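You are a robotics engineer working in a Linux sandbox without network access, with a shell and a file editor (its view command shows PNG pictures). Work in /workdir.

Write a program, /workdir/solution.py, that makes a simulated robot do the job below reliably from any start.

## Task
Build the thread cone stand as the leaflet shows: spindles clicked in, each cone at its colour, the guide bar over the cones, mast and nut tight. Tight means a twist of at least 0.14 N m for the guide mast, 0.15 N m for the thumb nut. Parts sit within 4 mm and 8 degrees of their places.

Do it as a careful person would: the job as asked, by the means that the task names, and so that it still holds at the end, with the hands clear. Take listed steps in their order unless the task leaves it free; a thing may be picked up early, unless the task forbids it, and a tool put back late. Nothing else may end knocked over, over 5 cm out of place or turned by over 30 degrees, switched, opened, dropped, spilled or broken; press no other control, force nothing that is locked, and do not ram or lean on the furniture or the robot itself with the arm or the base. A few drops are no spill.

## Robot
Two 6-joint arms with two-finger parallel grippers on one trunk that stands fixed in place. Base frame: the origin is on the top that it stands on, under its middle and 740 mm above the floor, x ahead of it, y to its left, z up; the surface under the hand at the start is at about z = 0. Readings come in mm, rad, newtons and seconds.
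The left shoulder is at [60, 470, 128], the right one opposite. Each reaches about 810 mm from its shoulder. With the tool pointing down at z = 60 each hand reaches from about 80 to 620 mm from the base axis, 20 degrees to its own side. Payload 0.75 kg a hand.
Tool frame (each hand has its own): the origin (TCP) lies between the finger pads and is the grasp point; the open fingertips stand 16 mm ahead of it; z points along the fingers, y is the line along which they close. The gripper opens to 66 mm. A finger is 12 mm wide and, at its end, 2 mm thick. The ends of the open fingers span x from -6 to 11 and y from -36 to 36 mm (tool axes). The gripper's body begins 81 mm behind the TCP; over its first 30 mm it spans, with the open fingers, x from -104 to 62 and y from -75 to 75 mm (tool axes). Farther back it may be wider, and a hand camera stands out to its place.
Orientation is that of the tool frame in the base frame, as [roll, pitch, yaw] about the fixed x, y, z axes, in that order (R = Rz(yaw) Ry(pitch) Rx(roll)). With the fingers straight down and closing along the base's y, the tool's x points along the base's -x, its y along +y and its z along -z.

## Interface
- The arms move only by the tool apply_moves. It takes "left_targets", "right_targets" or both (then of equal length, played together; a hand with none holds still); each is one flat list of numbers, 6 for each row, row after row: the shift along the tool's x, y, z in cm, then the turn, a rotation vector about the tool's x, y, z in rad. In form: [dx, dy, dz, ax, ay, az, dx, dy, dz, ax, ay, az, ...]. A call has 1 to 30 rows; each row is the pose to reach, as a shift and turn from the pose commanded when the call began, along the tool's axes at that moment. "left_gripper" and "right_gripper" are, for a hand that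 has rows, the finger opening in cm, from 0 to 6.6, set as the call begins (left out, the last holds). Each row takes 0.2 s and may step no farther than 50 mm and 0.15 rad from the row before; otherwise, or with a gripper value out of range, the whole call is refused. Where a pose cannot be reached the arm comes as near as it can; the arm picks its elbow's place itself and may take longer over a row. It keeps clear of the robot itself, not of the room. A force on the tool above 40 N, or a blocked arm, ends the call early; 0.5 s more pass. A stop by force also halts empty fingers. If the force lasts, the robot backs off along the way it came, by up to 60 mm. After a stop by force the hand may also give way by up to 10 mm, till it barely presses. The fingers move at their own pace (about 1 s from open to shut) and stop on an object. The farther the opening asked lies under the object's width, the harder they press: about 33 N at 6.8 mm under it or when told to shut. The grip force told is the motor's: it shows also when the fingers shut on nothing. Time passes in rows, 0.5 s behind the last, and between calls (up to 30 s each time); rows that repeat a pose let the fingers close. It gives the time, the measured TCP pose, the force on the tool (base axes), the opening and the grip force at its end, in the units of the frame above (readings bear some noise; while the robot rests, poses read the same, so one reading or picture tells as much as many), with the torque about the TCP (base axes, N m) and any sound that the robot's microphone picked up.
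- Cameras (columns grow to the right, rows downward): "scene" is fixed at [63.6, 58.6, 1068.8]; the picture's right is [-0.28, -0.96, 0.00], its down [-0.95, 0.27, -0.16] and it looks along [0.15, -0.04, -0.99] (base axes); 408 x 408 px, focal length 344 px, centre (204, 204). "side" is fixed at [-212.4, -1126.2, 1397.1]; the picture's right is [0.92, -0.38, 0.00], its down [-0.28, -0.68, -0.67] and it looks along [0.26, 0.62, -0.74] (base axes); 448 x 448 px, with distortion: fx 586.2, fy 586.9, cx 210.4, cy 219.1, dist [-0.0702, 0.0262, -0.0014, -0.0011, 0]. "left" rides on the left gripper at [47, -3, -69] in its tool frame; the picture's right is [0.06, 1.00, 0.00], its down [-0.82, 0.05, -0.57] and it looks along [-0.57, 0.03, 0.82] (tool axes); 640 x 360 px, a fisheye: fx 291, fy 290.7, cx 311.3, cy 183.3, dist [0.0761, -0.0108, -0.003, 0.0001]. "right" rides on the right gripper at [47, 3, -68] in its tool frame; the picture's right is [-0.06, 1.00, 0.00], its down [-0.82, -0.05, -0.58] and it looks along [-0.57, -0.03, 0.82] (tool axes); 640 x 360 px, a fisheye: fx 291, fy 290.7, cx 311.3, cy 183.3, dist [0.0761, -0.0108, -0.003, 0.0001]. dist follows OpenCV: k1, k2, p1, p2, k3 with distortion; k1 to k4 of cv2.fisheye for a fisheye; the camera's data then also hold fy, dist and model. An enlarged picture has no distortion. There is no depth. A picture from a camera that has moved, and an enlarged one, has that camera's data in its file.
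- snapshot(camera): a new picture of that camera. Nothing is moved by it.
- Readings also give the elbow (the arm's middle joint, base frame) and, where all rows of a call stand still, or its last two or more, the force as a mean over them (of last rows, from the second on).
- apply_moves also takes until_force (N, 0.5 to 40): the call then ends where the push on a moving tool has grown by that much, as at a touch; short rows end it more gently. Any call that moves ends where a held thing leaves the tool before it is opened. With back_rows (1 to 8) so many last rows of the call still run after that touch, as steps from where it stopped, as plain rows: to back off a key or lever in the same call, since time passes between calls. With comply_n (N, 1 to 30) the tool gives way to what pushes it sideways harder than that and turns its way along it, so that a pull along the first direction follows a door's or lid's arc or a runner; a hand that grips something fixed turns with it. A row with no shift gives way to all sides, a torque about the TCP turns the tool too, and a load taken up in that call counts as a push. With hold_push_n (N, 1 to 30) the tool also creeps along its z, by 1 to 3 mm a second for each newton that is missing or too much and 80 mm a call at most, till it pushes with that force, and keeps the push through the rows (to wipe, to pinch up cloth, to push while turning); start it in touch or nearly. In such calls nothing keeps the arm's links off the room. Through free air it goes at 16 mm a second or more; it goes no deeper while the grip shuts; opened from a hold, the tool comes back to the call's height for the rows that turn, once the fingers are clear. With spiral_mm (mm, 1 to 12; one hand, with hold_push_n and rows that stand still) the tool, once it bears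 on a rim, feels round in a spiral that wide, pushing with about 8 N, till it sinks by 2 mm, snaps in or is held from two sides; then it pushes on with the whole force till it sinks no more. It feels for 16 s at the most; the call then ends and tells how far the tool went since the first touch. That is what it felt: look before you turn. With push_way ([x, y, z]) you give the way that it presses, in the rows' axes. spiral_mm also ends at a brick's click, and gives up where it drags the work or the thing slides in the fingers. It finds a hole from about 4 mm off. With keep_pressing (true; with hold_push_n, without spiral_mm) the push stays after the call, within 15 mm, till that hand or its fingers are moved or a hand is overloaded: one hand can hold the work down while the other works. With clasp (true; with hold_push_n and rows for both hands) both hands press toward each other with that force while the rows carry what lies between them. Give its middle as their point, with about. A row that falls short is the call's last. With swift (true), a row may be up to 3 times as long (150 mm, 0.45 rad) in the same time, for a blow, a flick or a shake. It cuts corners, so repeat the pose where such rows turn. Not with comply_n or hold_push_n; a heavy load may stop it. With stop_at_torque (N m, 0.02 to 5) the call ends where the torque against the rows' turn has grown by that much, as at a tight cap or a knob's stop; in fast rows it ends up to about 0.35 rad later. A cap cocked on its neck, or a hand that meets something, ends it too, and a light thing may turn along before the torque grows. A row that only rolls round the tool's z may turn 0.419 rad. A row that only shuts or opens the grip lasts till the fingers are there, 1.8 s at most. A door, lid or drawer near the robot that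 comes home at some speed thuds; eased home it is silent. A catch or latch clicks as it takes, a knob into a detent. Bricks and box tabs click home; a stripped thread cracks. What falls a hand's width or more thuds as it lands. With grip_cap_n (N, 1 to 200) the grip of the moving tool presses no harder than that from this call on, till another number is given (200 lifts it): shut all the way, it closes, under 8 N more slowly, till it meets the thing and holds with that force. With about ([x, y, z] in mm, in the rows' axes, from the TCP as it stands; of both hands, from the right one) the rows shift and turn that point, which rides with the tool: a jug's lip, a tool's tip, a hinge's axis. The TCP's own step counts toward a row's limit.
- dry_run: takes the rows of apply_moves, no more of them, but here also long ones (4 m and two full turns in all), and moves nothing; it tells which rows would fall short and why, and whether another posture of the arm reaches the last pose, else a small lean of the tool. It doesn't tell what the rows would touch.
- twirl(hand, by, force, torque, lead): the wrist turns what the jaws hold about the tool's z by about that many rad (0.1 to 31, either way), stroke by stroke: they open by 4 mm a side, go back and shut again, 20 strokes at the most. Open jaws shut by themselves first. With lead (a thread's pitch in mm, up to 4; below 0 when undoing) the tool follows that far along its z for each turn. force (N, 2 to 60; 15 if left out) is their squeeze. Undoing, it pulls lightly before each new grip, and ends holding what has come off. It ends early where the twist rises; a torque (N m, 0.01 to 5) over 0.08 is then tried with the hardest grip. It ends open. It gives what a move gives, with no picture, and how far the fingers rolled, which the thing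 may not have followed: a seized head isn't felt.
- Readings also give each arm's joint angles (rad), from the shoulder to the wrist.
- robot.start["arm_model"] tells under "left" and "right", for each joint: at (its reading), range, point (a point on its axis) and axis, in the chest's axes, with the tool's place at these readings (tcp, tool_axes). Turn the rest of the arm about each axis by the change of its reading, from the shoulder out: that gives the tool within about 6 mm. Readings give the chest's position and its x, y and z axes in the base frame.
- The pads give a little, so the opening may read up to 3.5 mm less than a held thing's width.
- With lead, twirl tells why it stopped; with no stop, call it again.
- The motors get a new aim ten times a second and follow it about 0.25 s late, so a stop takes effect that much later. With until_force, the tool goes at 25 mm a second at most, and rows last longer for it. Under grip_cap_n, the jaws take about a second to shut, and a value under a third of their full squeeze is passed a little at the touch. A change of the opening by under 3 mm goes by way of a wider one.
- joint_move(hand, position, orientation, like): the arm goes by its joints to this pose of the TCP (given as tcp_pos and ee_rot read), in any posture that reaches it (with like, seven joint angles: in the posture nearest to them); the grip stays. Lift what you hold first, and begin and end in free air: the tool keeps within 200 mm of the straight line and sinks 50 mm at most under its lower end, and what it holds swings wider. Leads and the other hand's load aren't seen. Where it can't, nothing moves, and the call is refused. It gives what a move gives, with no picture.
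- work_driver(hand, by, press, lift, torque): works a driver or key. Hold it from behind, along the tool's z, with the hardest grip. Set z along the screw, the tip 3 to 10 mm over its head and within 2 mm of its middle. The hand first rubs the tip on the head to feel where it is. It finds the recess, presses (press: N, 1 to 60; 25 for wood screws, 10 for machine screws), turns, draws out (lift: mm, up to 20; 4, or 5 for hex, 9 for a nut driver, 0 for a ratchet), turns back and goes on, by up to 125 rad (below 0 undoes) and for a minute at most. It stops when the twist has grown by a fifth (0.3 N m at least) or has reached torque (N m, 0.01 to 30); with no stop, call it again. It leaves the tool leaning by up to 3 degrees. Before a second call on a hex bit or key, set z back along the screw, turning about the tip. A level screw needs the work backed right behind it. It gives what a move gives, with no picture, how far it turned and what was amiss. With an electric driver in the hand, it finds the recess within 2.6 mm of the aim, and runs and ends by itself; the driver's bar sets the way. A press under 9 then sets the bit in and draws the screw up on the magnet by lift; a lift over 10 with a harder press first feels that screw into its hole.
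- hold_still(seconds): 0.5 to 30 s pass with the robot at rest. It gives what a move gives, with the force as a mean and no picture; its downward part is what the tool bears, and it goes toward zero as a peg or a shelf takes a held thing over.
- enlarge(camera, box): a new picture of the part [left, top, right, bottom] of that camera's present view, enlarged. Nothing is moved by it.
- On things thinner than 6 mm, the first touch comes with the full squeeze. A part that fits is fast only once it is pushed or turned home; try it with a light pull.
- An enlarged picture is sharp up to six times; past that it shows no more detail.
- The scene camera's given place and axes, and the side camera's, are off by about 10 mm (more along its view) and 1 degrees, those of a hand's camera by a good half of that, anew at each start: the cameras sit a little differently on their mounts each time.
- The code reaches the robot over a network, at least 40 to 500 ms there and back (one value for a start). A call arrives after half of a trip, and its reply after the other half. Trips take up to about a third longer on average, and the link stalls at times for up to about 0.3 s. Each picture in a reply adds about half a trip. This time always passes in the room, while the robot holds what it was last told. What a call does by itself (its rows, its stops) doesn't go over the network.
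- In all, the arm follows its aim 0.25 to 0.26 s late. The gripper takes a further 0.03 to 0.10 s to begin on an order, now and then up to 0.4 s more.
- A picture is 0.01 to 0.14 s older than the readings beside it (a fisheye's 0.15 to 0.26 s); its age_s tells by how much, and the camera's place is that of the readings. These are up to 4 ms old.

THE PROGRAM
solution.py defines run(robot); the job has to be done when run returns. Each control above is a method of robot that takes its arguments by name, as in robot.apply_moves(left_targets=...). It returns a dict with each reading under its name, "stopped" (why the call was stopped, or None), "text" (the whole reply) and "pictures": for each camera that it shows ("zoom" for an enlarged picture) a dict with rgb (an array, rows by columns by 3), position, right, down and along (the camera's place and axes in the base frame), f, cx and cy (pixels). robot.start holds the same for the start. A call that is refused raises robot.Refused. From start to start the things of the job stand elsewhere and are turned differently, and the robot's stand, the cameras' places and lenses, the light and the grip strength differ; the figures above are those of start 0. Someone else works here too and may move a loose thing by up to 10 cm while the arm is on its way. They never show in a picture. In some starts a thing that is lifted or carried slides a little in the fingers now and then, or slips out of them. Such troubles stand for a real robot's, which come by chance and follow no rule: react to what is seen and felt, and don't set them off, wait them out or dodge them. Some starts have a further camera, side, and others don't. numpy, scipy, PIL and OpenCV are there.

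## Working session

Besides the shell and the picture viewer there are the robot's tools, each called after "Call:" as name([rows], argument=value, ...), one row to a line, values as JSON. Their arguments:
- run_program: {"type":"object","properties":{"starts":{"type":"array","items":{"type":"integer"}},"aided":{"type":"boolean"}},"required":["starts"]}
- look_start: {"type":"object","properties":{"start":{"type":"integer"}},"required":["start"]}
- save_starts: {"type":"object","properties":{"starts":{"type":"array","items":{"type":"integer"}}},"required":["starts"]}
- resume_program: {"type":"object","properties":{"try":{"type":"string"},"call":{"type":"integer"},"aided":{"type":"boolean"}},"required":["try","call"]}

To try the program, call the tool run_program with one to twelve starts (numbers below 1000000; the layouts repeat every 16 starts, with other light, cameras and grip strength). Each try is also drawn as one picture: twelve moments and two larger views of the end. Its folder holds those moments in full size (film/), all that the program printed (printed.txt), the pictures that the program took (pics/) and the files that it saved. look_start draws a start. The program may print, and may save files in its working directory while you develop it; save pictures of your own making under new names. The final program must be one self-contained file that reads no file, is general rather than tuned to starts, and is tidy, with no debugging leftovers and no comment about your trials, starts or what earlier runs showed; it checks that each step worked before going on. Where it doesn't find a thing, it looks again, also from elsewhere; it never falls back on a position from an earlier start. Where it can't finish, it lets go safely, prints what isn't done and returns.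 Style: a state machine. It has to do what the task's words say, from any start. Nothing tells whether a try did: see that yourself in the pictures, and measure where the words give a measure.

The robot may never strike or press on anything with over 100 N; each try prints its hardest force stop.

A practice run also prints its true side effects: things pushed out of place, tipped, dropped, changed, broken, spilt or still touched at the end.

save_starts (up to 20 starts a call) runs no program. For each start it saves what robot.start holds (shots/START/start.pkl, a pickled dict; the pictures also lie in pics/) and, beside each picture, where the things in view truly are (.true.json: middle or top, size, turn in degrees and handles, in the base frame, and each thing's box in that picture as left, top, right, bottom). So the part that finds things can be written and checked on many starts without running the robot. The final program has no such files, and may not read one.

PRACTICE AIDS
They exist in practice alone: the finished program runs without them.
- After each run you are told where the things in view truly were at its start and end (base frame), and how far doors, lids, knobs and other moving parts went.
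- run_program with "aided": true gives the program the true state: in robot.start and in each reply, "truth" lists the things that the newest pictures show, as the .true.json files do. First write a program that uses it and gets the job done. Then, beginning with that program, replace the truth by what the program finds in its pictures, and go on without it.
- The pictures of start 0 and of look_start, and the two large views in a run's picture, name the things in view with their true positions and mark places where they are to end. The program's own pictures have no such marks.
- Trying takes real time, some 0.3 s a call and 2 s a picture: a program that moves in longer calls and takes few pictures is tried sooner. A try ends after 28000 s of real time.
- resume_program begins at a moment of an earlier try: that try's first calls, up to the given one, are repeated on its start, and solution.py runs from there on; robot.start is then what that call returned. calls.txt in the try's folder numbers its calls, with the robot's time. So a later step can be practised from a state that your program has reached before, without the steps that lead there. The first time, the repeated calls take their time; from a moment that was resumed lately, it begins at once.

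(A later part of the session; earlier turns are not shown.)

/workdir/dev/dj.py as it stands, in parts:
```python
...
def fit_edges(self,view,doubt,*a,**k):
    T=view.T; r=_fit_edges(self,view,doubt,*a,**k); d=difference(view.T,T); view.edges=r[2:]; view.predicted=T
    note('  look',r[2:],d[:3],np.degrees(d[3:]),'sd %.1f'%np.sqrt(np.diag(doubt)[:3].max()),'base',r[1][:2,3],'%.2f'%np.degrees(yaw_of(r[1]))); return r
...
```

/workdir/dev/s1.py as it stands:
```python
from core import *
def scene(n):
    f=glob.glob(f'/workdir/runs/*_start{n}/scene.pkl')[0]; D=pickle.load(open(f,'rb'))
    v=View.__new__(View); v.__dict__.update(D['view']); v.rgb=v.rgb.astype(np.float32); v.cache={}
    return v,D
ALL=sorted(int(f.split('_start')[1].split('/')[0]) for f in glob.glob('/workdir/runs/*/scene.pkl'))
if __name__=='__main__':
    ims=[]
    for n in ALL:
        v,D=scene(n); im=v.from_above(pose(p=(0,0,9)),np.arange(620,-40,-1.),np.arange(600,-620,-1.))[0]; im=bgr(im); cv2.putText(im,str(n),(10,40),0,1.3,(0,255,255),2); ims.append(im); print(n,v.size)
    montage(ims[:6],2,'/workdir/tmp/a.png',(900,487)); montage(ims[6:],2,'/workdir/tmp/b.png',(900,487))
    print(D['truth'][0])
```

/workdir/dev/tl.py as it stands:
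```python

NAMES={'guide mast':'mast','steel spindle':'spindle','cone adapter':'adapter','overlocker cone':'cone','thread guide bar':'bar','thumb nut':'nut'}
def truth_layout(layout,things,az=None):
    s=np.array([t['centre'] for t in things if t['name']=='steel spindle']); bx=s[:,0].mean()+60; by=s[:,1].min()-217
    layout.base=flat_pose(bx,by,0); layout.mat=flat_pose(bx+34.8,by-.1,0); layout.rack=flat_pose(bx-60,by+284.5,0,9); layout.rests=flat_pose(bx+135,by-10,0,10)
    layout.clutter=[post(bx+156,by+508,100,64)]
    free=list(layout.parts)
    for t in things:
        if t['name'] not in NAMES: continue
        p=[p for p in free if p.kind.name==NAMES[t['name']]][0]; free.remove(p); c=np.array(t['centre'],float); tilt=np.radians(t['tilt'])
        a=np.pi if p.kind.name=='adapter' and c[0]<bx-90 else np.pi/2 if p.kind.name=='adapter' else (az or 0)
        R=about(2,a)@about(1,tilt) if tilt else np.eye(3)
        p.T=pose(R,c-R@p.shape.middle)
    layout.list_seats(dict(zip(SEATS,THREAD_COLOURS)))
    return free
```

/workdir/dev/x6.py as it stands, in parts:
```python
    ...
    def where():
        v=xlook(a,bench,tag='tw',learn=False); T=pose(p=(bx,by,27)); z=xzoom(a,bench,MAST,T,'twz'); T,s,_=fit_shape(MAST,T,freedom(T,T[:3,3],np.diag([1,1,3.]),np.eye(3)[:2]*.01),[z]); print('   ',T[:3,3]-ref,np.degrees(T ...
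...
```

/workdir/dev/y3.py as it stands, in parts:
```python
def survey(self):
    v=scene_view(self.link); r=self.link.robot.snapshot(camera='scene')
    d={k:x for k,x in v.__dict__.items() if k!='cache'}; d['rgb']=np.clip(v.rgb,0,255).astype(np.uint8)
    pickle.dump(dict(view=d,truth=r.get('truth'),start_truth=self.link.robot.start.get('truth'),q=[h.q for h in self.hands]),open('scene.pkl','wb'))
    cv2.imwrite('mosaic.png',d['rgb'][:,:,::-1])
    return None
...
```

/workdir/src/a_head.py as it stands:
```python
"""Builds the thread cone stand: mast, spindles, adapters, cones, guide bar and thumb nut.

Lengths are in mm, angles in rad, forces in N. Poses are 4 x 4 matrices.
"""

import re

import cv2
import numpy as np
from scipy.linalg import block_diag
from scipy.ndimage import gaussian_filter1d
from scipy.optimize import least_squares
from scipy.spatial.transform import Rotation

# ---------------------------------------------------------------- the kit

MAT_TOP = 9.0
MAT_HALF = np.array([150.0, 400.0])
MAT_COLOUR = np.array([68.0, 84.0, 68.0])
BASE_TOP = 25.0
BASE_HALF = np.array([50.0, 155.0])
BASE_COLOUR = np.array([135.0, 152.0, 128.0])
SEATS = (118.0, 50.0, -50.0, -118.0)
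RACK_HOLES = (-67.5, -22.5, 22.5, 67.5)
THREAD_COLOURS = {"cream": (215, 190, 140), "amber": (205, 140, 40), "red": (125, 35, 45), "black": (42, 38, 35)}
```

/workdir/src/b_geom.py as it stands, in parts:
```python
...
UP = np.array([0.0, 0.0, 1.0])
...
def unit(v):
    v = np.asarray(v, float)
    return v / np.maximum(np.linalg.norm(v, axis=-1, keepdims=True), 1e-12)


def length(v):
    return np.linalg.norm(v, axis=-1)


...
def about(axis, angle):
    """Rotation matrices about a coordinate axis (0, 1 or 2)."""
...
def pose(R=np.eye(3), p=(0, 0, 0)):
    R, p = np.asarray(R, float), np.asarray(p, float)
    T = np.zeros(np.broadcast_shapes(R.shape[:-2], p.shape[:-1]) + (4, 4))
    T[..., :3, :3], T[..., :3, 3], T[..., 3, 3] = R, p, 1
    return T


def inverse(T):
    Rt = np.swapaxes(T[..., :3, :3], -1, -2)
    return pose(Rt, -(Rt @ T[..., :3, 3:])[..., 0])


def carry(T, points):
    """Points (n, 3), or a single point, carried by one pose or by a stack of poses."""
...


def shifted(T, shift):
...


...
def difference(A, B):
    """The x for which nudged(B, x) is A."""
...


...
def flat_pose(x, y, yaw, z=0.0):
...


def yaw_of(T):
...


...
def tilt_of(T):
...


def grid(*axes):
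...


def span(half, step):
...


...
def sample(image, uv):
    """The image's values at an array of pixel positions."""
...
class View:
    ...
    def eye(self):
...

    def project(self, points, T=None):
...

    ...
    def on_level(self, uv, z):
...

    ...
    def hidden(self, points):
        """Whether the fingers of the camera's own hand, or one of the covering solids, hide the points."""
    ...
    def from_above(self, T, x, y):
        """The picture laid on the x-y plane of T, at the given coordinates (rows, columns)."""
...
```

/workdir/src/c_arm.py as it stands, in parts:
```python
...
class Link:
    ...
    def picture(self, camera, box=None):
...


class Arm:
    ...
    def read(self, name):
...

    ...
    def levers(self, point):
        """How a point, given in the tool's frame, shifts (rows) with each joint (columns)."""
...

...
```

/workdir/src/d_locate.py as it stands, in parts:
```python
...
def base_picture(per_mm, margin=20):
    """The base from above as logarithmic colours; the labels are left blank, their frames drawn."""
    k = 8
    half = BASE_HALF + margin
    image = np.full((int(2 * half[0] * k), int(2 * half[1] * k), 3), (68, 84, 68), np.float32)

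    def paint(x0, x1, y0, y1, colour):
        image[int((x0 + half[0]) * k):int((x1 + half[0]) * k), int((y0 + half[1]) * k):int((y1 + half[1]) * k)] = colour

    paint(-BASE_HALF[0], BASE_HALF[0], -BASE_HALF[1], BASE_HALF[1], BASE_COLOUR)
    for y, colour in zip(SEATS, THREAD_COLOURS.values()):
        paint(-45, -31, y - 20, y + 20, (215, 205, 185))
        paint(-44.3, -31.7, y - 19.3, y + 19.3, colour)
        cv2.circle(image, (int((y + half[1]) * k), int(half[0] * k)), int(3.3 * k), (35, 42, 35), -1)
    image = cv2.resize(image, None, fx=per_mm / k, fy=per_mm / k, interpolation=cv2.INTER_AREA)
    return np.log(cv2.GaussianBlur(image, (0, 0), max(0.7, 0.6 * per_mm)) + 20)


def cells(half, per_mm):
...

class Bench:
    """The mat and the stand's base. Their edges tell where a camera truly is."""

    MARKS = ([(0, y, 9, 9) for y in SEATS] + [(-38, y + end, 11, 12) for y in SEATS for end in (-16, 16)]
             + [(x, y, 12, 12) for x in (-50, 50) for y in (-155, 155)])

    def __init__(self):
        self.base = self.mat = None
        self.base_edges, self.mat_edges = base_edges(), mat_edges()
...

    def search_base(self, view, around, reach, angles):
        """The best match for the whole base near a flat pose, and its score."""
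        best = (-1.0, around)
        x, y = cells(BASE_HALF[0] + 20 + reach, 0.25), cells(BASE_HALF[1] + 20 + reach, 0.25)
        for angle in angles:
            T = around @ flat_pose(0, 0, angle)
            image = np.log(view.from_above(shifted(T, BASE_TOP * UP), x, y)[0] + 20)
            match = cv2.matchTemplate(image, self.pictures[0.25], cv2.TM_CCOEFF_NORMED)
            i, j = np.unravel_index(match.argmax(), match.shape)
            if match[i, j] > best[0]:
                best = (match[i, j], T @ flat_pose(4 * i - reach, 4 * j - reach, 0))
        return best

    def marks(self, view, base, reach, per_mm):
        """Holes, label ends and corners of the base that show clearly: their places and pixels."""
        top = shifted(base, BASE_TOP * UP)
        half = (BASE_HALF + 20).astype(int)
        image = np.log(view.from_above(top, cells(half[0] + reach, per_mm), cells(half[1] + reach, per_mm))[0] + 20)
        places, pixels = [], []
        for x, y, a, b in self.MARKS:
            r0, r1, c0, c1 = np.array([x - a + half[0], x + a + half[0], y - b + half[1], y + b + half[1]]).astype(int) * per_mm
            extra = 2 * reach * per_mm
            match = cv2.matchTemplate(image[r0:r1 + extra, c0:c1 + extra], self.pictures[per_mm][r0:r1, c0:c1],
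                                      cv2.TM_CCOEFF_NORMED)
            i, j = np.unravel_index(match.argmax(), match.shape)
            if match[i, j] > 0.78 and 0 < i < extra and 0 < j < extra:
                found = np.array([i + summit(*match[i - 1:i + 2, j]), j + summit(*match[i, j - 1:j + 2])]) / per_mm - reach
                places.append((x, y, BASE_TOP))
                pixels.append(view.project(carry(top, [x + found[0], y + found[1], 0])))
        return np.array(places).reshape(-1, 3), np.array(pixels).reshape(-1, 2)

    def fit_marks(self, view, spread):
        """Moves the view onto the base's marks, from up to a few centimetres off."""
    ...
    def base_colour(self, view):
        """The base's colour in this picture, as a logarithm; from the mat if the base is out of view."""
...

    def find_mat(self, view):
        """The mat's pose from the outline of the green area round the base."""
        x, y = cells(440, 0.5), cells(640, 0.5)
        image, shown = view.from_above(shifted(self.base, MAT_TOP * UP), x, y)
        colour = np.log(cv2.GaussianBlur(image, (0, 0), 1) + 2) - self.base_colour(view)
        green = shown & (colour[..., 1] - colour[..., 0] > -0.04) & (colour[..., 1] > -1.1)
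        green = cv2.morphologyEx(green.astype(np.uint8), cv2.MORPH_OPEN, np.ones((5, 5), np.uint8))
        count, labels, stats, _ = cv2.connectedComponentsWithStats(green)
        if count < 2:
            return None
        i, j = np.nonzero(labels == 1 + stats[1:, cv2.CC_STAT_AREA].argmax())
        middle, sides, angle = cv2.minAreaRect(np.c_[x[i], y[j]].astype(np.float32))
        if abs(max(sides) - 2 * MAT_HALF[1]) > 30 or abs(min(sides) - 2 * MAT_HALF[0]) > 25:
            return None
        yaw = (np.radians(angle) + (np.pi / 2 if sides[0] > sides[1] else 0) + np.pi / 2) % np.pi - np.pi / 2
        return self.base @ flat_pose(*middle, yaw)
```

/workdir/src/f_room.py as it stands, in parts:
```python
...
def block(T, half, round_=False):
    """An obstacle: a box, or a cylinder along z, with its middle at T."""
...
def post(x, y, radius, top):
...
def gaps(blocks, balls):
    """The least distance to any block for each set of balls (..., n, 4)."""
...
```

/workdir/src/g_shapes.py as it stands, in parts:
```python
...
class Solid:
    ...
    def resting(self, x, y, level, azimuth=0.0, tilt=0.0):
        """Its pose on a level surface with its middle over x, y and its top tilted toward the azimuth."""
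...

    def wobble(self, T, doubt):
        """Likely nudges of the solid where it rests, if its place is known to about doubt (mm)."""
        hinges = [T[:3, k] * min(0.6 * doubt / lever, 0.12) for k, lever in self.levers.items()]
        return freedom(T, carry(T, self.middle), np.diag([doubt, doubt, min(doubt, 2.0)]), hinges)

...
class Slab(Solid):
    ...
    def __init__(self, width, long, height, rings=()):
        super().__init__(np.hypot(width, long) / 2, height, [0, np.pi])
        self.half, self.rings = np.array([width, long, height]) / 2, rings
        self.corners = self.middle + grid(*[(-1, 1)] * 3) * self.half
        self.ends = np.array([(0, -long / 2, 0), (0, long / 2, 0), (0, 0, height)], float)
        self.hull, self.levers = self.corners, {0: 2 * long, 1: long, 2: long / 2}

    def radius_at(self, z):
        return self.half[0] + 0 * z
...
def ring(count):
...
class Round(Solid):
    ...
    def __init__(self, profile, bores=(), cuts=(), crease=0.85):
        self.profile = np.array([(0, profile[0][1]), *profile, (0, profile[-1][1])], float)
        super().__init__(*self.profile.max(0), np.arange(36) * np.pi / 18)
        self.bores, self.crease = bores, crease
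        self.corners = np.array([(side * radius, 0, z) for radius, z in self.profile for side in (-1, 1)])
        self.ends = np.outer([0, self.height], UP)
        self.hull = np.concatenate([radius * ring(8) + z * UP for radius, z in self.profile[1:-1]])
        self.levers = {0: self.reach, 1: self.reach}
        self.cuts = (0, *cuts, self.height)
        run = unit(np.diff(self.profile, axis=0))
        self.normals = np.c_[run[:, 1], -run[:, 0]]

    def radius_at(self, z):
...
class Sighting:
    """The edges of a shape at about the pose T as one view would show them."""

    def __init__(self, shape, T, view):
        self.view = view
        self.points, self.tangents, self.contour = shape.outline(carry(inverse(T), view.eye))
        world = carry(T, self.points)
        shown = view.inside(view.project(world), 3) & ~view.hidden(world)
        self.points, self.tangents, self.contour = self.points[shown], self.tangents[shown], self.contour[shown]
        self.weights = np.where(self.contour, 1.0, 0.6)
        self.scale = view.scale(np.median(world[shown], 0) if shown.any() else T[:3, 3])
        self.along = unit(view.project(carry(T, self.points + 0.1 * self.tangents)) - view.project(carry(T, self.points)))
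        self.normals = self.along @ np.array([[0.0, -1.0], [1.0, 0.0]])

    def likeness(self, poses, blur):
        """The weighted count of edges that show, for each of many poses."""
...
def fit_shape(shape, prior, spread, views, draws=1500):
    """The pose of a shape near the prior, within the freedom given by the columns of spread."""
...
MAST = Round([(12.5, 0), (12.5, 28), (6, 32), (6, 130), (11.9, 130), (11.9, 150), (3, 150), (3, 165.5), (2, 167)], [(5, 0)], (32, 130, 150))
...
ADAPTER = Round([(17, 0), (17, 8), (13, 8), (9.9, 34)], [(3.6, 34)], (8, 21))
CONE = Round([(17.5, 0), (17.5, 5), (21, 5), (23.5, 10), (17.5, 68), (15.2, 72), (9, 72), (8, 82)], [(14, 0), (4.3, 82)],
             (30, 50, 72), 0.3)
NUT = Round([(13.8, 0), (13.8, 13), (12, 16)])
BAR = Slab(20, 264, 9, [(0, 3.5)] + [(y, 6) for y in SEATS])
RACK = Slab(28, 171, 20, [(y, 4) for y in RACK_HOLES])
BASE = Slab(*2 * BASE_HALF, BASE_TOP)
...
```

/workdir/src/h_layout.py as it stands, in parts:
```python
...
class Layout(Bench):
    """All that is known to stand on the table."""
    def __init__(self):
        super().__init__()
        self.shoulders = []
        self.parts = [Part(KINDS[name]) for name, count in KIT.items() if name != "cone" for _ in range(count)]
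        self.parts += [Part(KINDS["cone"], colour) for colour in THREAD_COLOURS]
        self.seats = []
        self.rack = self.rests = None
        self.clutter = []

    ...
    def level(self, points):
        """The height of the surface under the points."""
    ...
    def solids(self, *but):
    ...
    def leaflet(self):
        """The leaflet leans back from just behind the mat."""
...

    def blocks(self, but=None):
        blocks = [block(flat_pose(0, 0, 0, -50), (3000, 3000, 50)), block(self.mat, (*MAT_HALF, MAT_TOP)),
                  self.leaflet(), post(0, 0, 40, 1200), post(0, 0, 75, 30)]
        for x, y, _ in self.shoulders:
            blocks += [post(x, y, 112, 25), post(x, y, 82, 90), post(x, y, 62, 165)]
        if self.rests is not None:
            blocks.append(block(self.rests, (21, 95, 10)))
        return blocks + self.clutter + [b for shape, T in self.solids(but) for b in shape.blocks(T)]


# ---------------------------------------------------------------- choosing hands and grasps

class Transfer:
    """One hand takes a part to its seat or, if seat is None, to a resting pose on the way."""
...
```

View /workdir/tmp/a.png

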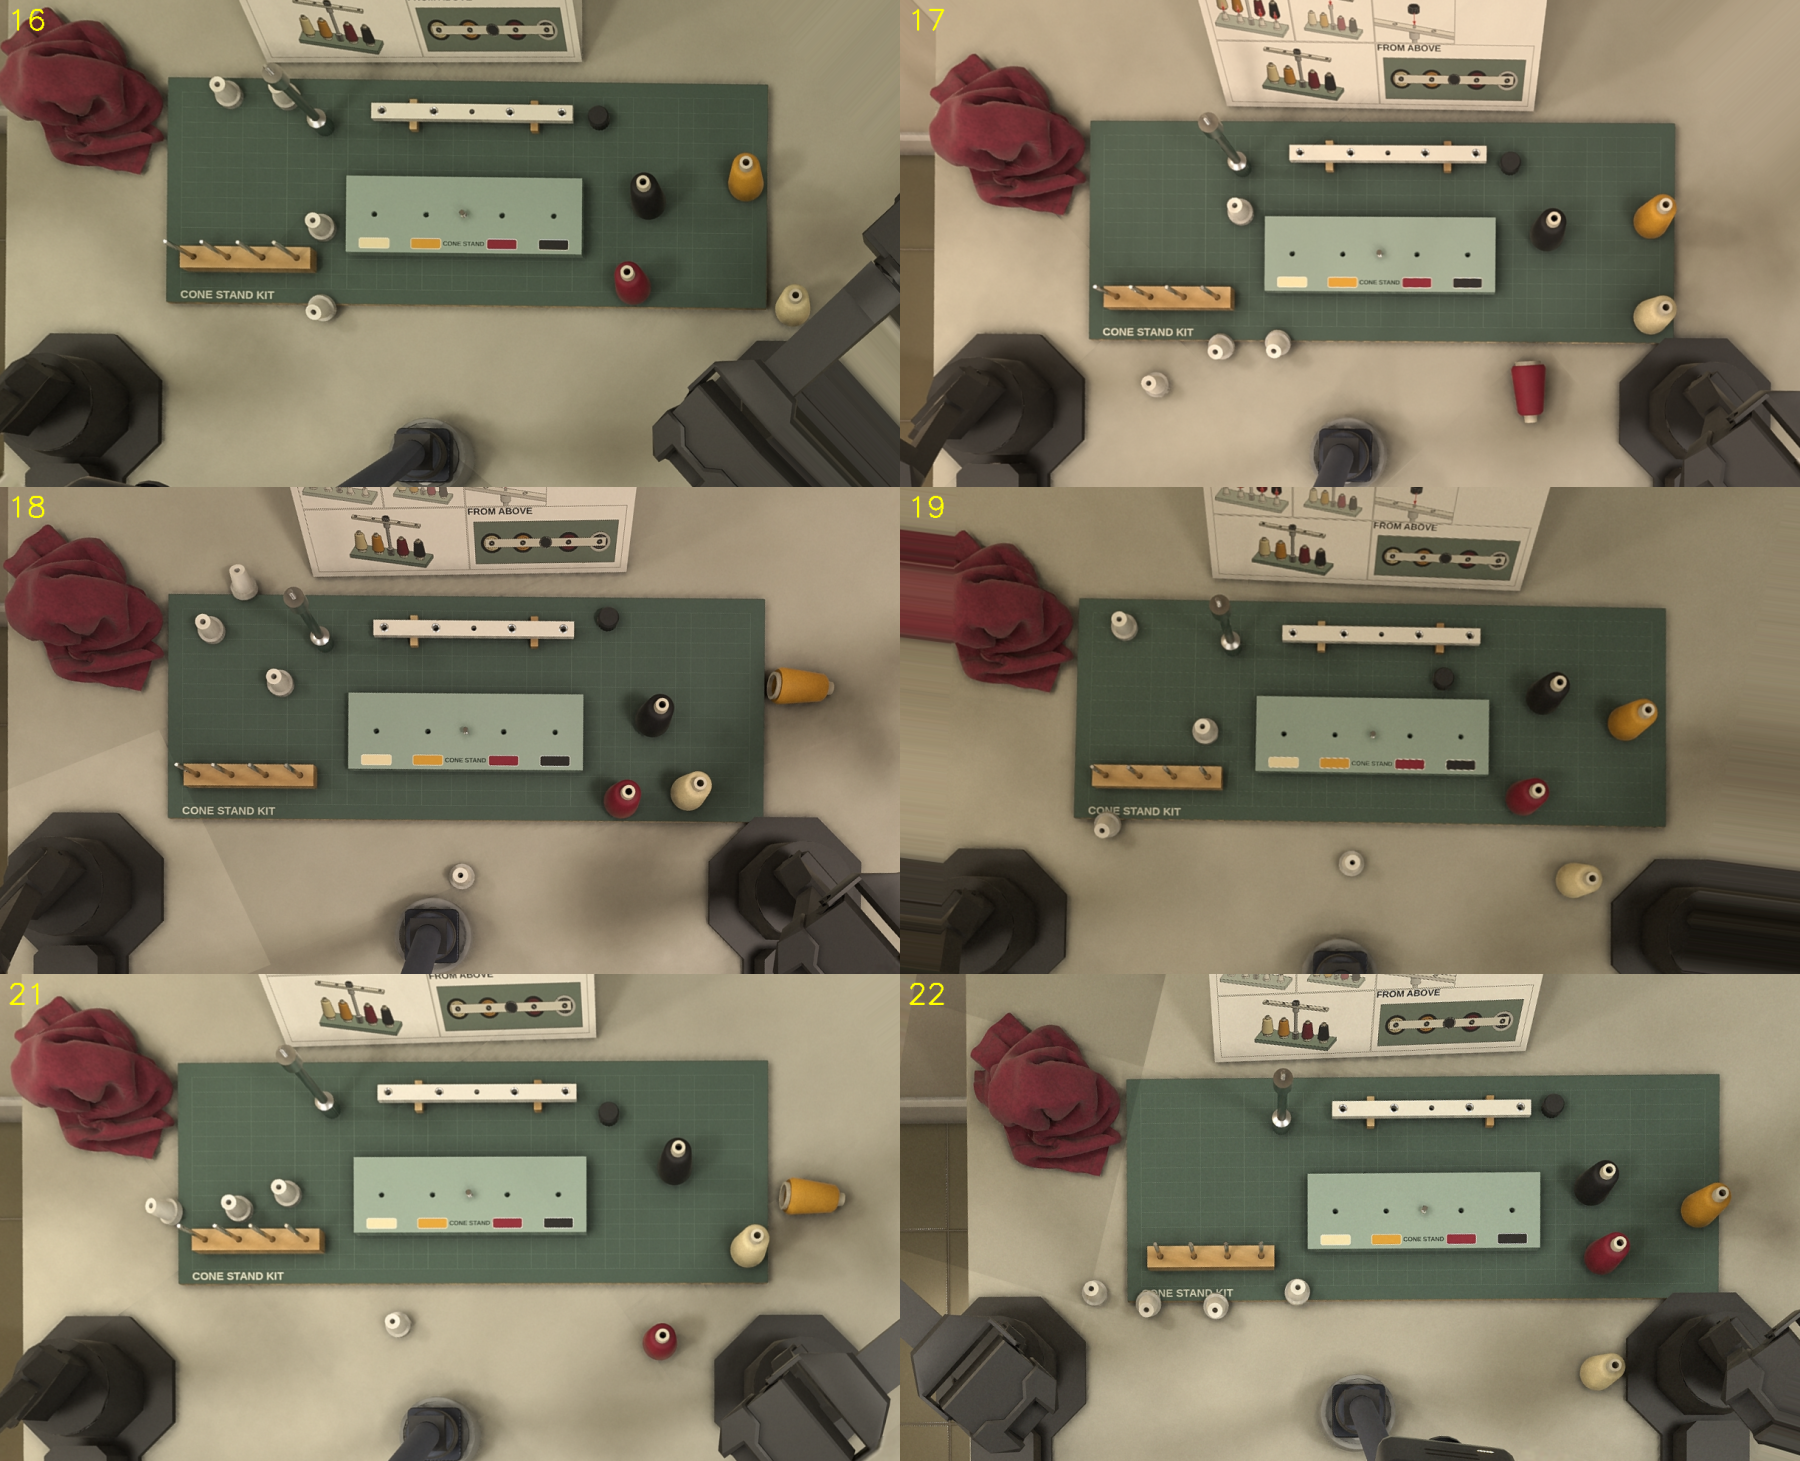

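View /workdir/tmp/b.png

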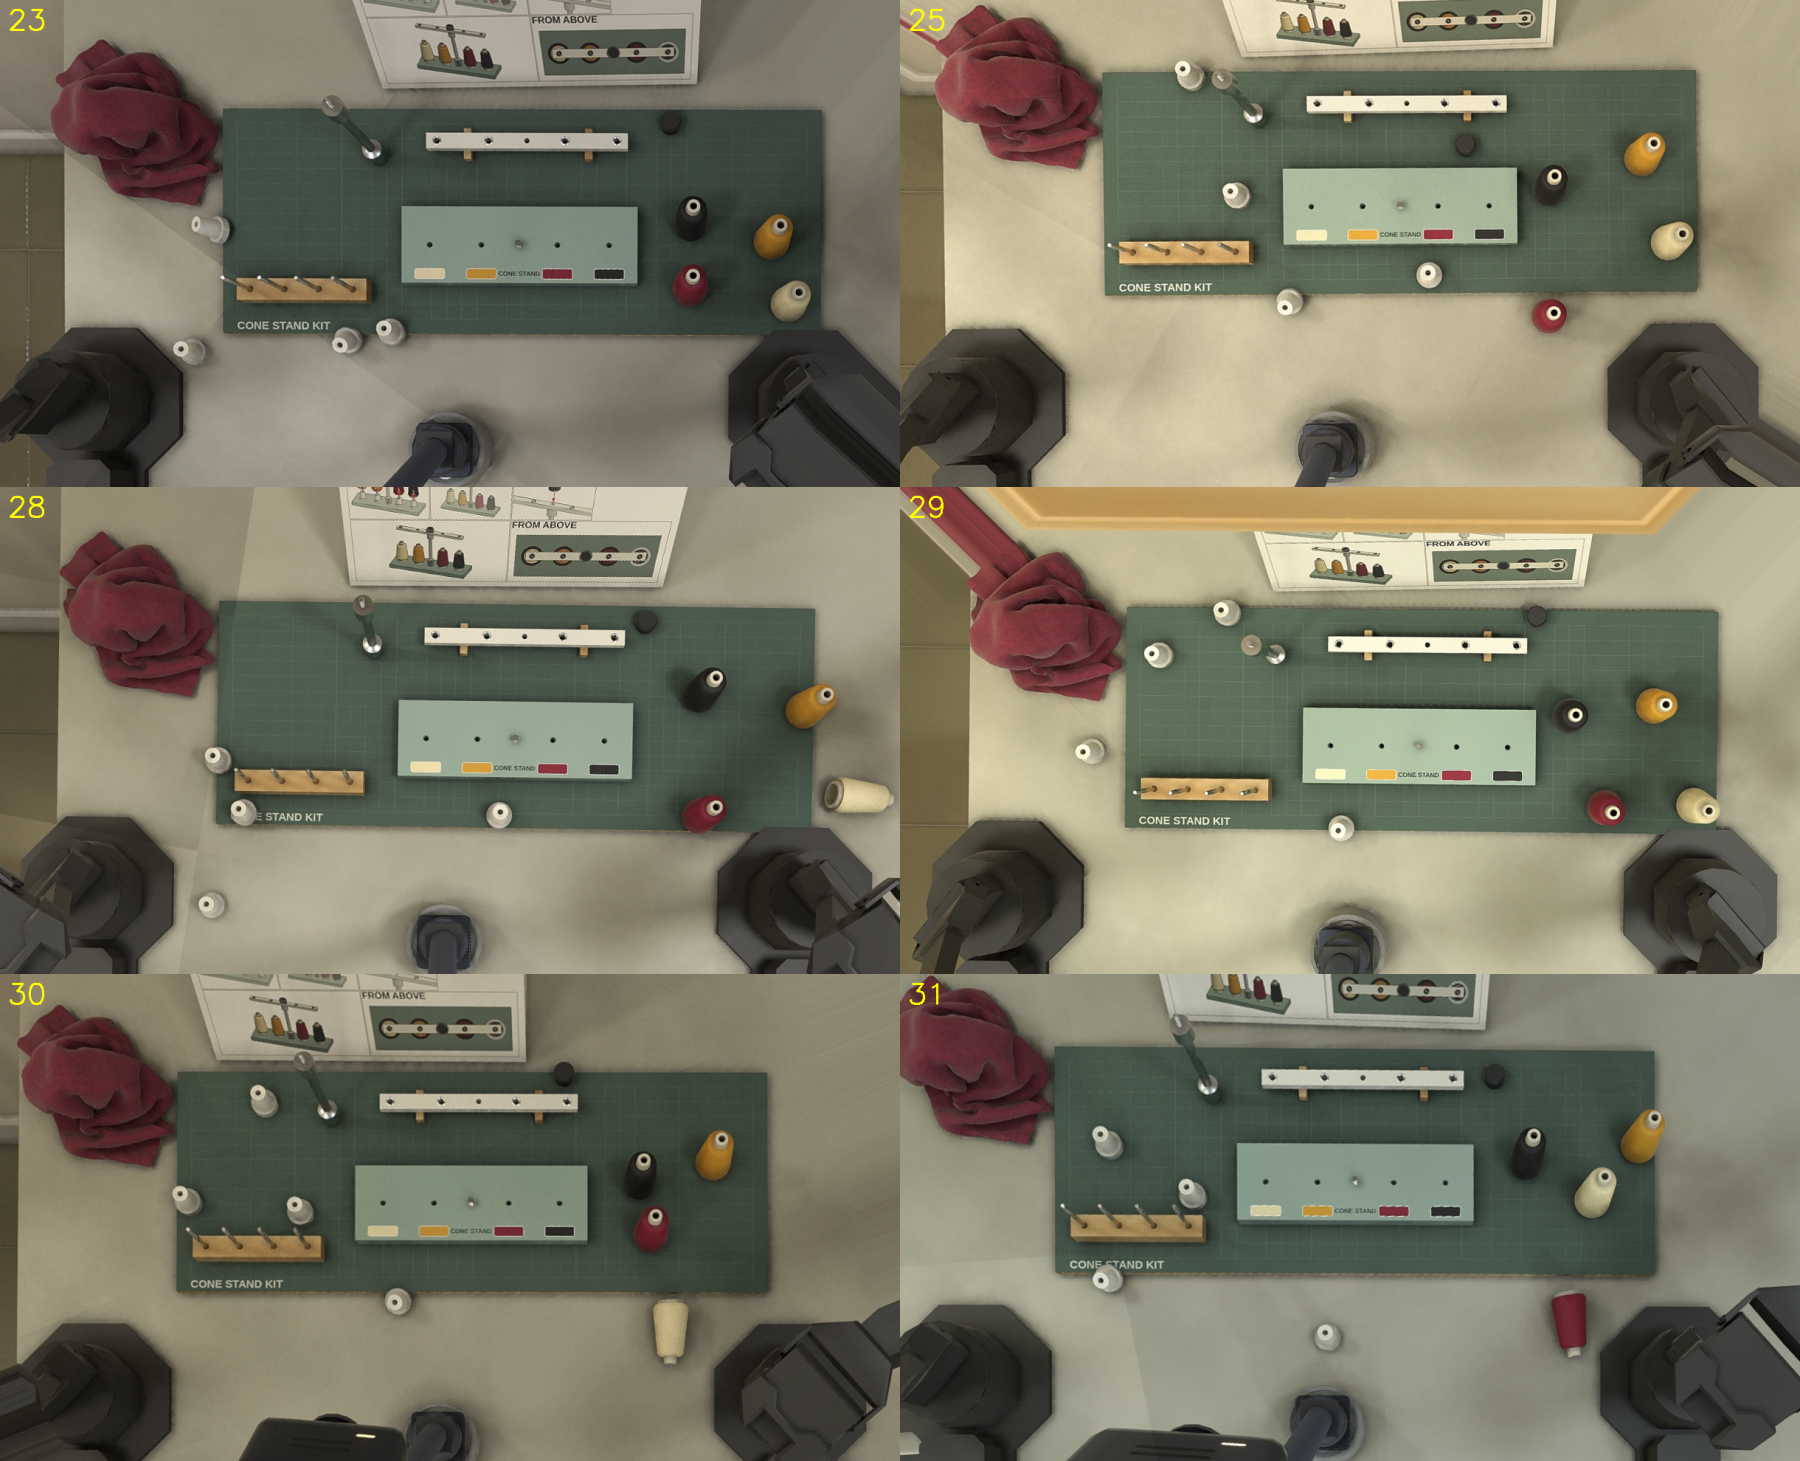

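```bash
cd /workdir/dev; cat > s2.py <<'EOF'
from s1 import *
import time
exec(open('tl.py').read())
def lock(L,view):
    score,L.base=L.search_base(view,flat_pose(300,0,0),200,np.arange(-np.pi,np.pi,0.04))
    ok=L.fit_marks(view,np.r_[[20.0]*3,[0.02]*3])
    r=L.fit_edges(view,np.diag(np.r_[[15.0]*3,[0.02]*3]**2))
    L.mat=L.find_mat(view)
    m0=inverse(L.base)@L.mat
    _,L.base,nb,nm=L.fit_edges(view,np.diag(np.r_[[15.0]*3,[0.02]*3]**2),4.0,(7,7,4,2.5))
    m=inverse(L.base)@L.mat
    return score,ok,r[2],m0[:2,3],np.degrees(yaw_of(m0)).round(2),nb,nm,m[:2,3],np.degrees(yaw_of(m)).round(2),difference(view.T,view.told)[:3]
if __name__=='__main__':
  C={}
  for n in ALL:
    v,D=scene(n); L=Layout(); t=time.time(); r=lock(L,v); 
    K=Layout(); miss=truth_layout(K,D['start_truth']+[t for t in D['truth'] if t['name'] in NAMES and not any(length(np.subtract(t['centre'],s['centre']))<5 for s in D['start_truth'])])
    print(n,*r,'off',(L.base-K.base)[:2,3],np.degrees(yaw_of(L.base)).round(1),'%.1fs'%(time.time()-t),len(miss))
    W=L.base@inverse(K.base); gain=np.log(BASE_COLOUR)-L.base_colour(v)
    def col(P): return np.median(sample(v.rgb,v.project(P)),0)*np.exp(gain)
    for p in K.parts:
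        if p.T is not None and tilt_of(p.T)<.1:
            s=p.shape; pts=np.concatenate([.8*s.radius_at(z)*ring(8)+z*UP for z in s.height*np.array([.2,.4,.6])]) if isinstance(s,Round) else grid([-5,5],span(120,20),[9])
            C.setdefault(p.kind.name,[]).append(col(carry(W@p.T,pts)))
    C.setdefault('rack',[]).append(col(carry(W@K.rack,grid([-8,8],span(80,10),[20]))))
    C.setdefault('table',[]).append(col(carry(W@K.base,grid([-170,-150],span(200,10),[0]))))
    C.setdefault('mat',[]).append(col(carry(W@K.base,grid([-80,80],span(200,10),[9]))))
    for y in SEATS: C.setdefault(y,[]).append(col(carry(L.base,grid([-40,-36],y+span(14,4),[25]))))
  np.set_printoptions(precision=0)
  for k,c in C.items():
    c=np.array(c)
    if k=='cone':
        for g in (c[c[:,0]<70],c[(c[:,0]>70)&(c[:,1]<70)],c[(c[:,1]>70)&(c[:,2]<70)],c[(c[:,1]>70)&(c[:,2]>70)]): print(k,np.percentile(g,[0,50,100],axis=0).tolist().__repr__()[:0],*np.percentile(g,[0,50,100],axis=0))
    else: print(k,*np.percentile(c,[0,50,100],axis=0))
EOF
python s2.py
```

```text
16 0.9077667 True 66 [34.  0.] 0.0 66 600 [34.64 -0.05] -0.01 [  7.32  21.67 -19.49] off [2.67 7.55] -1.2 2.4s 0
17 0.91580427 True 58 [34. -0.] 0.0 58 623 [34.63 -0.03] -0.01 [ 0.75 -3.41  6.7 ] off [  0.26 -11.34] -1.2 2.1s 0
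18 0.9054373 True 78 [35. -1.] 0.0 77 616 [34.64 -0.07] -0.0 [14.38 11.22 -9.36] off [13.66  7.41] -1.2 2.0s 0
19 0.9226025 True 63 [34. -1.] 0.0 59 595 [34.62 -0.09] -0.01 [-29.3    8.23 -10.15] off [-41.5   -0.46] -1.2 2.3s 0
21 0.91931427 True 65 [34. -1.] 0.0 56 641 [34.63  0.01] -0.01 [ 14.23 -16.2   -2.95] off [-3.87 -0.72] 1.1 2.5s 0
22 0.9160575 True 77 [35. -1.] 0.0 77 612 [34.69 -0.2 ] -0.0 [ 28.35 -24.37   6.16] off [ 24.31 -18.93] 1.1 2.2s 0
23 0.8882936 True 60 [35. -0.] 0.0 61 592 [34.66  0.04] -0.01 [ 13.76   3.21 -13.75] off [ 12.02 -17.68] -1.2 2.2s 0
25 0.89221305 True 68 [35.  0.] 0.0 68 606 [34.66  0.01] -0.01 [13.67 11.44 -3.08] off [17.8  10.67] 1.1 2.0s 0
28 0.91815144 True 74 [35. -1.] 0.0 75 627 [34.66 -0.09] -0.0 [16.81 -6.07 -9.13] off [ 4.25 -6.38] -1.2 2.7s 0
29 0.86379933 True 57 [36. -2.] 0.0 54 565 [34.8  -0.09] -0.01 [  0.85 -16.05  -7.61] off [  0.92 -15.31] -1.2 2.0s 0
30 0.9202208 True 62 [34.5  -1.01] -0.19 59 578 [34.65 -0.05] -0.01 [-17.01  14.44  -9.81] off [-17.03  -0.93] -1.4 2.0s 0
31 0.9043821 True 67 [42.  1.] 0.0 67 593 [34.66 -0.08] -0.01 [ 20.34  27.93 -14.62] off [18.93 20.23] -1.2 2.2s 0
mast [47. 57. 45.] [50. 58. 46.] [66. 71. 56.]
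spindle [86. 75. 45.] [99. 83. 51.] [112.  93.  55.]
adapter [106. 106.  87.] [148. 145. 123.] [185. 183. 154.]
bar [190. 189. 165.] [198. 194. 167.] [203. 198. 171.]
nut [40. 40. 34.] [44. 44. 38.] [52. 52. 46.]
cone  [26. 25. 21.] [29. 29. 25.] [35. 35. 30.]
cone  [83. 28. 32.] [88. 32. 35.] [99. 35. 39.]
cone  [123.  89.  27.] [141. 102.  33.] [154. 112.  36.]
cone  [138. 128.  87.] [154. 144. 102.] [172. 163. 120.]
rack [152. 123.  76.] [160. 131.  80.] [166. 137.  88.]
table [149. 147. 121.] [153. 150. 124.] [154. 152. 125.]
mat [66. 80. 65.] [68. 83. 67.] [70. 85. 69.]
118.0 [191. 192. 144.] [206. 196. 146.] [215. 200. 150.]
50.0 [184. 140.  49.] [186. 141.  50.] [190. 143.  52.]
-50.0 [118.  42.  48.] [120.  44.  50.] [121.  47.  52.]
-118.0 [42. 41. 36.] [45. 44. 39.] [47. 46. 41.]
```

```bash
cd /workdir; python - <<'EOF'
import re
p='src/a_head.py'; s=open(p).read()
s=s.replace('''MAT_COLOUR = np.array([68.0, 84.0, 68.0])
''','''MAT_COLOUR = np.array([68.0, 84.0, 68.0])
TABLE_COLOUR = np.array([153.0, 150.0, 124.0])
''')
s=s.replace('{"cream": (215, 190, 140), "amber": (205, 140, 40), "red": (125, 35, 45), "black": (42, 38, 35)}','{"cream": (206, 196, 144), "amber": (188, 140, 48), "red": (120, 44, 49), "black": (43, 42, 37)}')
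s=s.replace("from scipy.optimize import least_squares","from scipy.optimize import least_squares, linear_sum_assignment")
open(p,'w').write(s)

p='src/d_locate.py'; s=open(p).read()
a=s.index('    def search_base('); b=s.index('    def marks(')
s=s[:a]+'''    def search_base(self, view, around, reach, angles):
        return search_flat(view, self.pictures[0.25], BASE_TOP, around, reach, angles)

'''+s[b:]
a=s.index('\n    def find_mat(')
s=s[:a]
s=s.replace('''class Bench:''','''def mat_picture(margin=24):
    """The mat from above as logarithmic colours, at 4 mm to a pixel."""
    x, y = (np.abs(cells(half + margin, 0.25)) < half for half in MAT_HALF)
    return np.log(np.where(np.outer(x, y)[..., None], MAT_COLOUR, TABLE_COLOUR) + 20).astype(np.float32)


def search_flat(view, picture, z, around, reach, angles):
    """The best match for a flat thing's picture (4 mm to a pixel) near a flat pose: its score and its pose."""
    best = (-1.0, around)
    x, y = (cells(2 * size + reach, 0.25) for size in picture.shape[:2])
    for angle in angles:
        T = around @ flat_pose(0, 0, angle)
        image = np.log(view.from_above(shifted(T, z * UP), x, y)[0] + 20)
        match = cv2.matchTemplate(image, picture, cv2.TM_CCOEFF_NORMED)
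        i, j = np.unravel_index(match.argmax(), match.shape)
        if match[i, j] > best[0]:
            best = (match[i, j], T @ flat_pose(4 * i - reach, 4 * j - reach, 0))
    return best


class Bench:''')
s=s.replace('np.full((int(2 * half[0] * k), int(2 * half[1] * k), 3), (68, 84, 68), np.float32)','np.full((int(2 * half[0] * k), int(2 * half[1] * k), 3), MAT_COLOUR, np.float32)')
open(p,'w').write(s)

p='src/g_shapes.py'; s=open(p).read()
s=s.replace('''        self.hull, self.levers = self.corners, {0: 2 * long, 1: long, 2: long / 2}
''','''        self.hull, self.levers = self.corners, {0: 2 * long, 1: long, 2: long / 2}
        self.body = grid(np.array([-0.3, 0.3]) * width, np.linspace(-0.47, 0.47, 10) * long, [height])
''')
s=s.replace('''        self.levers = {0: self.reach, 1: self.reach}
''','''        self.body = np.concatenate([0.7 * self.radius_at(z) * ring(5) + z * UP for z in self.height * np.array([0.15, 0.3, 0.5, 0.8])])
        self.levers = {0: self.reach, 1: self.reach}
''')
open(p,'w').write(s)
EOF
cat > src/j_survey.py <<'EOF'


# ---------------------------------------------------------------- finding things

TABLE = ((-20, 600), (-620, 600))


def scene_view(link):
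    """A sharp picture of the table, pieced together from enlarged parts of the scene camera's view."""
    view = link.picture("scene")
    points = grid(*(np.arange(*limits, 20) for limits in TABLE), [0, 90])
    uv = view.project(points)
    uv = uv[view.inside(uv)]
    zoom, low = 1.05 / view.scale(points.mean(0)), uv.min(0)
    counts = np.ceil(np.ptp(uv, axis=0) / view.size * zoom - 0.2)
    side = np.ceil((np.ptp(uv, axis=0) / counts).max()) + 3
    corners = np.clip(low + grid(*map(np.arange, counts)) * (side - 3), 0, view.size - side).round()
    coarse = cv2.resize(view.rgb, None, fx=zoom, fy=zoom, interpolation=cv2.INTER_CUBIC).clip(0, 255)
    view.rgb, view.size = coarse.copy(), np.array(coarse.shape[1::-1])
    view.focal, view.centre = view.focal * zoom, view.centre * zoom
    for corner in corners:
        if ((uv > corner) & (uv < corner + side)).all(1).sum() > 12:
            tile = link.picture("scene", [*corner, *(corner + side)])
            scale = view.focal / tile.focal
            warp = np.c_[np.diag(scale), view.centre - scale * tile.centre]
            sharp = cv2.warpAffine(tile.rgb, warp, coarse.shape[1::-1], flags=cv2.INTER_CUBIC, borderMode=cv2.BORDER_REPLICATE)
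            inside = cv2.warpAffine(np.ones(tile.rgb.shape[:2], np.float32), warp, coarse.shape[1::-1]) > 0.99
            view.rgb[inside] = (sharp[inside] * np.median((coarse[inside] + 1) / (sharp[inside].clip(0) + 1), 0)).clip(0, 255)
    return view


def colour_misfit(seen, wanted):
    """How unlike logarithmic colours are to a wanted one; brightness counts less than hue."""
    off = seen - np.log(np.asarray(wanted) + 10)
    brightness = off.mean(-1)
    return np.hypot(length(off - brightness[..., None]) / 0.12, brightness / 0.45)


class Finder:
    """Finds things in one located view."""

    def __init__(self, layout, view):
        self.layout, self.view = layout, view
        smooth = cv2.GaussianBlur(view.rgb, (0, 0), 1.0)
        self.colours = np.log(smooth * np.exp(np.log(BASE_COLOUR) - layout.base_colour(view)) + 10).astype(np.float32)
        shrink = 0.25 / view.scale(view.on_level(view.centre, 0.0))
        small = cv2.resize(smooth, None, fx=shrink, fy=shrink, interpolation=cv2.INTER_AREA).astype(np.uint8)
        ground = cv2.resize(cv2.medianBlur(small, 37), smooth.shape[1::-1]).astype(np.float32)
        self.odd = np.minimum(length(np.log(smooth + 20) - np.log(ground + 20)) / 0.25, 1)
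        spots = grid(*(np.arange(*limits, 3) for limits in TABLE), [0])
        spots = spots[view.inside(view.project(spots), -20) & (unit(spots - view.eye) @ view.T[:3, 2] > 0.5)]
        self.spots = spots[gaps(layout.fixtures(), np.c_[spots + 10 * UP, np.full(len(spots), 3.0)][:, None]) > 0]

    def colour(self, points):
        return np.median(sample(self.colours, self.view.project(points)), -2)

    def unexplained(self):
        """What stands out from its ground and belongs to nothing that is known."""
        odd = self.odd.copy()
        for shape, T in self.view.covers:
            uv = self.view.project(carry(T, shape.hull))
            if shape is not BASE and (carry(inverse(self.view.T), carry(T, shape.hull))[:, 2] > 10).all():
                cv2.fillConvexPoly(odd, cv2.convexHull(uv.round().astype(np.int32)), 0)
        return odd

    def guesses(self, shape, colour, stances):
        """Poses at which the shape's outline and colour show, the likeliest first."""
        view, odd, guesses = self.view, self.unexplained(), []
        nearby = cv2.blur(odd, (9, 9))
        for T, spots in stances:
            spots = spots[sample(nearby, view.project(spots + carry(T, shape.middle))) > 0.12]
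            uv = view.project(spots[:, None] + carry(T, shape.body))
            merit = sample(odd, uv).mean(1)
            if colour is not None:
                merit -= 0.25 * np.maximum(colour_misfit(np.median(sample(self.colours, uv), 1), colour) - 0.8, 0)
            keep = (merit > 0.2) & view.inside(uv).all(1)
            spots, merit = spots[keep], merit[keep]
            cell = np.unique(np.floor(spots[:, :2] / (0.15 * view.eye[2])), axis=0, return_inverse=True)[1].ravel()
            for k in np.unique(cell):
                poses = shifted(T, spots[cell == k])
                sighting = Sighting(shape, shifted(T, spots[cell == k].mean(0)), view, whole=True)
                total = sighting.likeness(poses, 2.0) / max(sighting.weights.sum(), 1) + 0.15 * merit[cell == k]
                for _ in range(3):
                    best = total.argmax()
                    guesses.append((total[best], poses[best]))
                    total[length(poses[:, :3, 3] - poses[best, :3, 3]) < shape.radius] = -1
        return [T for merit, T in sorted(guesses, key=lambda guess: -guess[0]) if merit > 0.3]

    def fit(self, shape, colour, T):
        """The pose near T that suits the picture best, and its score."""
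        T, score, _ = fit_shape(shape, T, shape.wobble(T, 2.5, 0.05), [self.view], 300)
        if colour is not None:
            score -= 0.25 * max(colour_misfit(self.colour(carry(T, shape.body)), colour) - 1, 0)
        return score, T

    def find(self, shape, colour, stances, count=1):
        """Up to count poses of a shape that do not overlap, with their scores."""
        self.view.covers = self.layout.solids()
        tried, fits, found = [], [], []
        for T in self.guesses(shape, colour, stances):
            middle = carry(T, shape.middle)
            near = sum(length(middle - other) < max(shape.radius, 15) for other in tried)
            if near < 4 and len(tried) < 8 + 5 * count:
                tried.append(middle)
                fits.append(self.fit(shape, colour, T))
        for score, T in sorted(fits, key=lambda fit: -fit[0]):
            if all(length(carry(T, shape.middle) - carry(other, shape.middle)) > 1.6 * shape.radius for _, other in found):
                found.append((score, T))
        return found

    def stances(self, shape, tilts):
        """Ways for a shape to rest, each a pose over the origin and the spots to which it may be shifted."""
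        spots = self.spots + np.outer(self.layout.level(self.spots), UP)
        stances = []
        for tilt in np.radians(tilts):
            if 0 < tilt < 1:
                local = carry(inverse(self.layout.mat), self.spots)
                for azimuth in np.arange(4) * np.pi / 2:
                    outward = about(2, azimuth)[:2, 0]
                    at_edge = np.abs(local[:, :2] @ outward - MAT_HALF @ np.abs(outward) - 7) < 12
                    stances.append((shape.resting(0, 0, 0, azimuth + yaw_of(self.layout.mat), tilt), self.spots[at_edge]))
            else:
                count = 1 if np.sin(tilt) < 0.1 and isinstance(shape, Round) else int(2 * np.pi * shape.reach / 10)
                stances += [(shape.resting(0, 0, 0, 2 * np.pi * k / count, tilt), spots) for k in range(count)]
        return stances
EOF
python - <<'EOF'
p='/workdir/src/g_shapes.py'; s=open(p).read()
s=s.replace('''    def wobble(self, T, doubt):
        """Likely nudges of the solid where it rests, if its place is known to about doubt (mm)."""
        hinges = [T[:3, k] * min(0.6 * doubt / lever, 0.12) for k, lever in self.levers.items()]''','''    def wobble(self, T, doubt, most=0.12):
        """Likely nudges of the solid where it rests, if its place is known to about doubt (mm)."""
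        hinges = [T[:3, k] * min(0.6 * doubt / lever, most) for k, lever in self.levers.items()]''')
s=s.replace('''    def __init__(self, shape, T, view):
        self.view = view''','''    def __init__(self, shape, T, view, whole=False):
        self.view = view''')
s=s.replace('''        shown = view.inside(view.project(world), 3) & ~view.hidden(world)
''','''        shown = np.ones(len(world), bool) if whole else view.inside(view.project(world), 3) & ~view.hidden(world)
''')
open(p,'w').write(s)
p='/workdir/src/h_layout.py'; s=open(p).read()
a=s.index('    def blocks(self, but=None):'); b=s.index('\n\n# ---------------------------------------------------------------- choosing')
s=s[:a]+'''    def fixtures(self):
        """What stands round the work and is not to be touched."""
        x, y = self.pole
        blocks = [self.leaflet(), post(x, y, 40, 1200), post(x, y, 75, 30)]
        for x, y, _ in self.shoulders:
            blocks += [post(x, y, 112, 25), post(x, y, 82, 90), post(x, y, 62, 165)]
        return blocks + self.clutter

    def blocks(self, but=None):
        blocks = [block(flat_pose(0, 0, 0, -50), (3000, 3000, 50)), block(self.mat, (*MAT_HALF, MAT_TOP))]
        if self.rests is not None:
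            blocks.append(block(self.rests, (21, 95, 10)))
        return blocks + self.fixtures() + [b for shape, T in self.solids(but) for b in shape.blocks(T)]
'''+s[b:]
s=s.replace("        self.shoulders = []\n","        self.pole, self.shoulders = np.zeros(2), []\n")
open(p,'w').write(s)
EOF
cd dev; cat > s3.py <<'EOF'
from s1 import *
import time
exec(open('tl.py').read())
def lock(L,view):
    score,L.base=L.search_base(view,flat_pose(300,0,0),200,span(np.pi,0.04))
    ok=L.fit_marks(view,np.r_[[20.0]*3,[0.02]*3])
    r=L.fit_edges(view,np.diag(np.r_[[15.0]*3,[0.02]*3]**2))
    s2,L.mat=search_flat(view,mat_picture(),MAT_TOP,L.base,120,span(.2,.01))
    m0=inverse(L.base)@L.mat
    _,L.base,nb,nm=L.fit_edges(view,np.diag(np.r_[[15.0]*3,[0.02]*3]**2),4.0,(7,7,4,2.5))
    m=inverse(L.base)@L.mat
    return score,s2,m0[:2,3],np.degrees(yaw_of(m0)).round(2),nb,nm,m[:2,3]
def truth(D,L):
    K=Layout(); truth_layout(K,D['start_truth']+[t for t in D['truth'] if t['name'] in NAMES and not any(length(np.subtract(t['centre'],s['centre']))<5 for s in D['start_truth'])])
    return K,L.base@inverse(K.base)
if __name__=='__main__':
  for n in list(map(int,sys.argv[1:])) or ALL:
    v,D=scene(n); L=Layout(); r=lock(L,v); K,W=truth(D,L); L.shoulders=[np.array([60,s*470,128]) for s in(1,-1)]; L.clutter=[post(*carry(L.base,[156,508,0])[:2],100,64)]
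    print(n,*r); F=Finder(L,v)
    for name,shape,colour,tilts,cnt in [('cone',CONE,.74*np.array(c),(0,95.9),1) for c in THREAD_COLOURS.values()]+[('rack',RACK,(160,131,80),(0,),1),('bar',BAR,(198,194,167),(0,),1),('mast',MAST,None,(0,90.3),1),('adapter',ADAPTER,(150,147,124),(0,23,105.3,180),4),('nut',NUT,(44,44,38),(0,90),1)]:
        t=time.time(); st=F.stances(shape,tilts)
        if name=='bar': st=[(shifted(T,10*UP),s) for T,s in st]
        found=F.find(shape,colour,st,cnt); out=[]
        for k,(s,T) in enumerate(found[:cnt+2]):
            Ts=[W@K.rack] if name=='rack' else [W@p.T for p in K.parts if p.kind.name==name and p.T is not None]
            U=min(Ts,key=lambda U:length(carry(U,shape.middle)-carry(T,shape.middle))); d=length(carry(U,shape.middle)-carry(T,shape.middle))
            out.append(('| ' if k==cnt else '')+f"{s:.2f}(%.0f,%.0f)"%(d,np.degrees(tilt_of(T)-tilt_of(U))))
            if k<cnt:
                if name=='rack': L.rack=T
                else: [p for p in L.parts if p.kind.name==name and p.T is None][0].T=T
        print('   ',name,'%.1fs'%(time.time()-t),*out)
EOF
python s3.py 16 28 31
```

```text
Still running in the background as job /tmp/bash_jobs.1000/f00ccfcad5b4 (pid 4765).
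```

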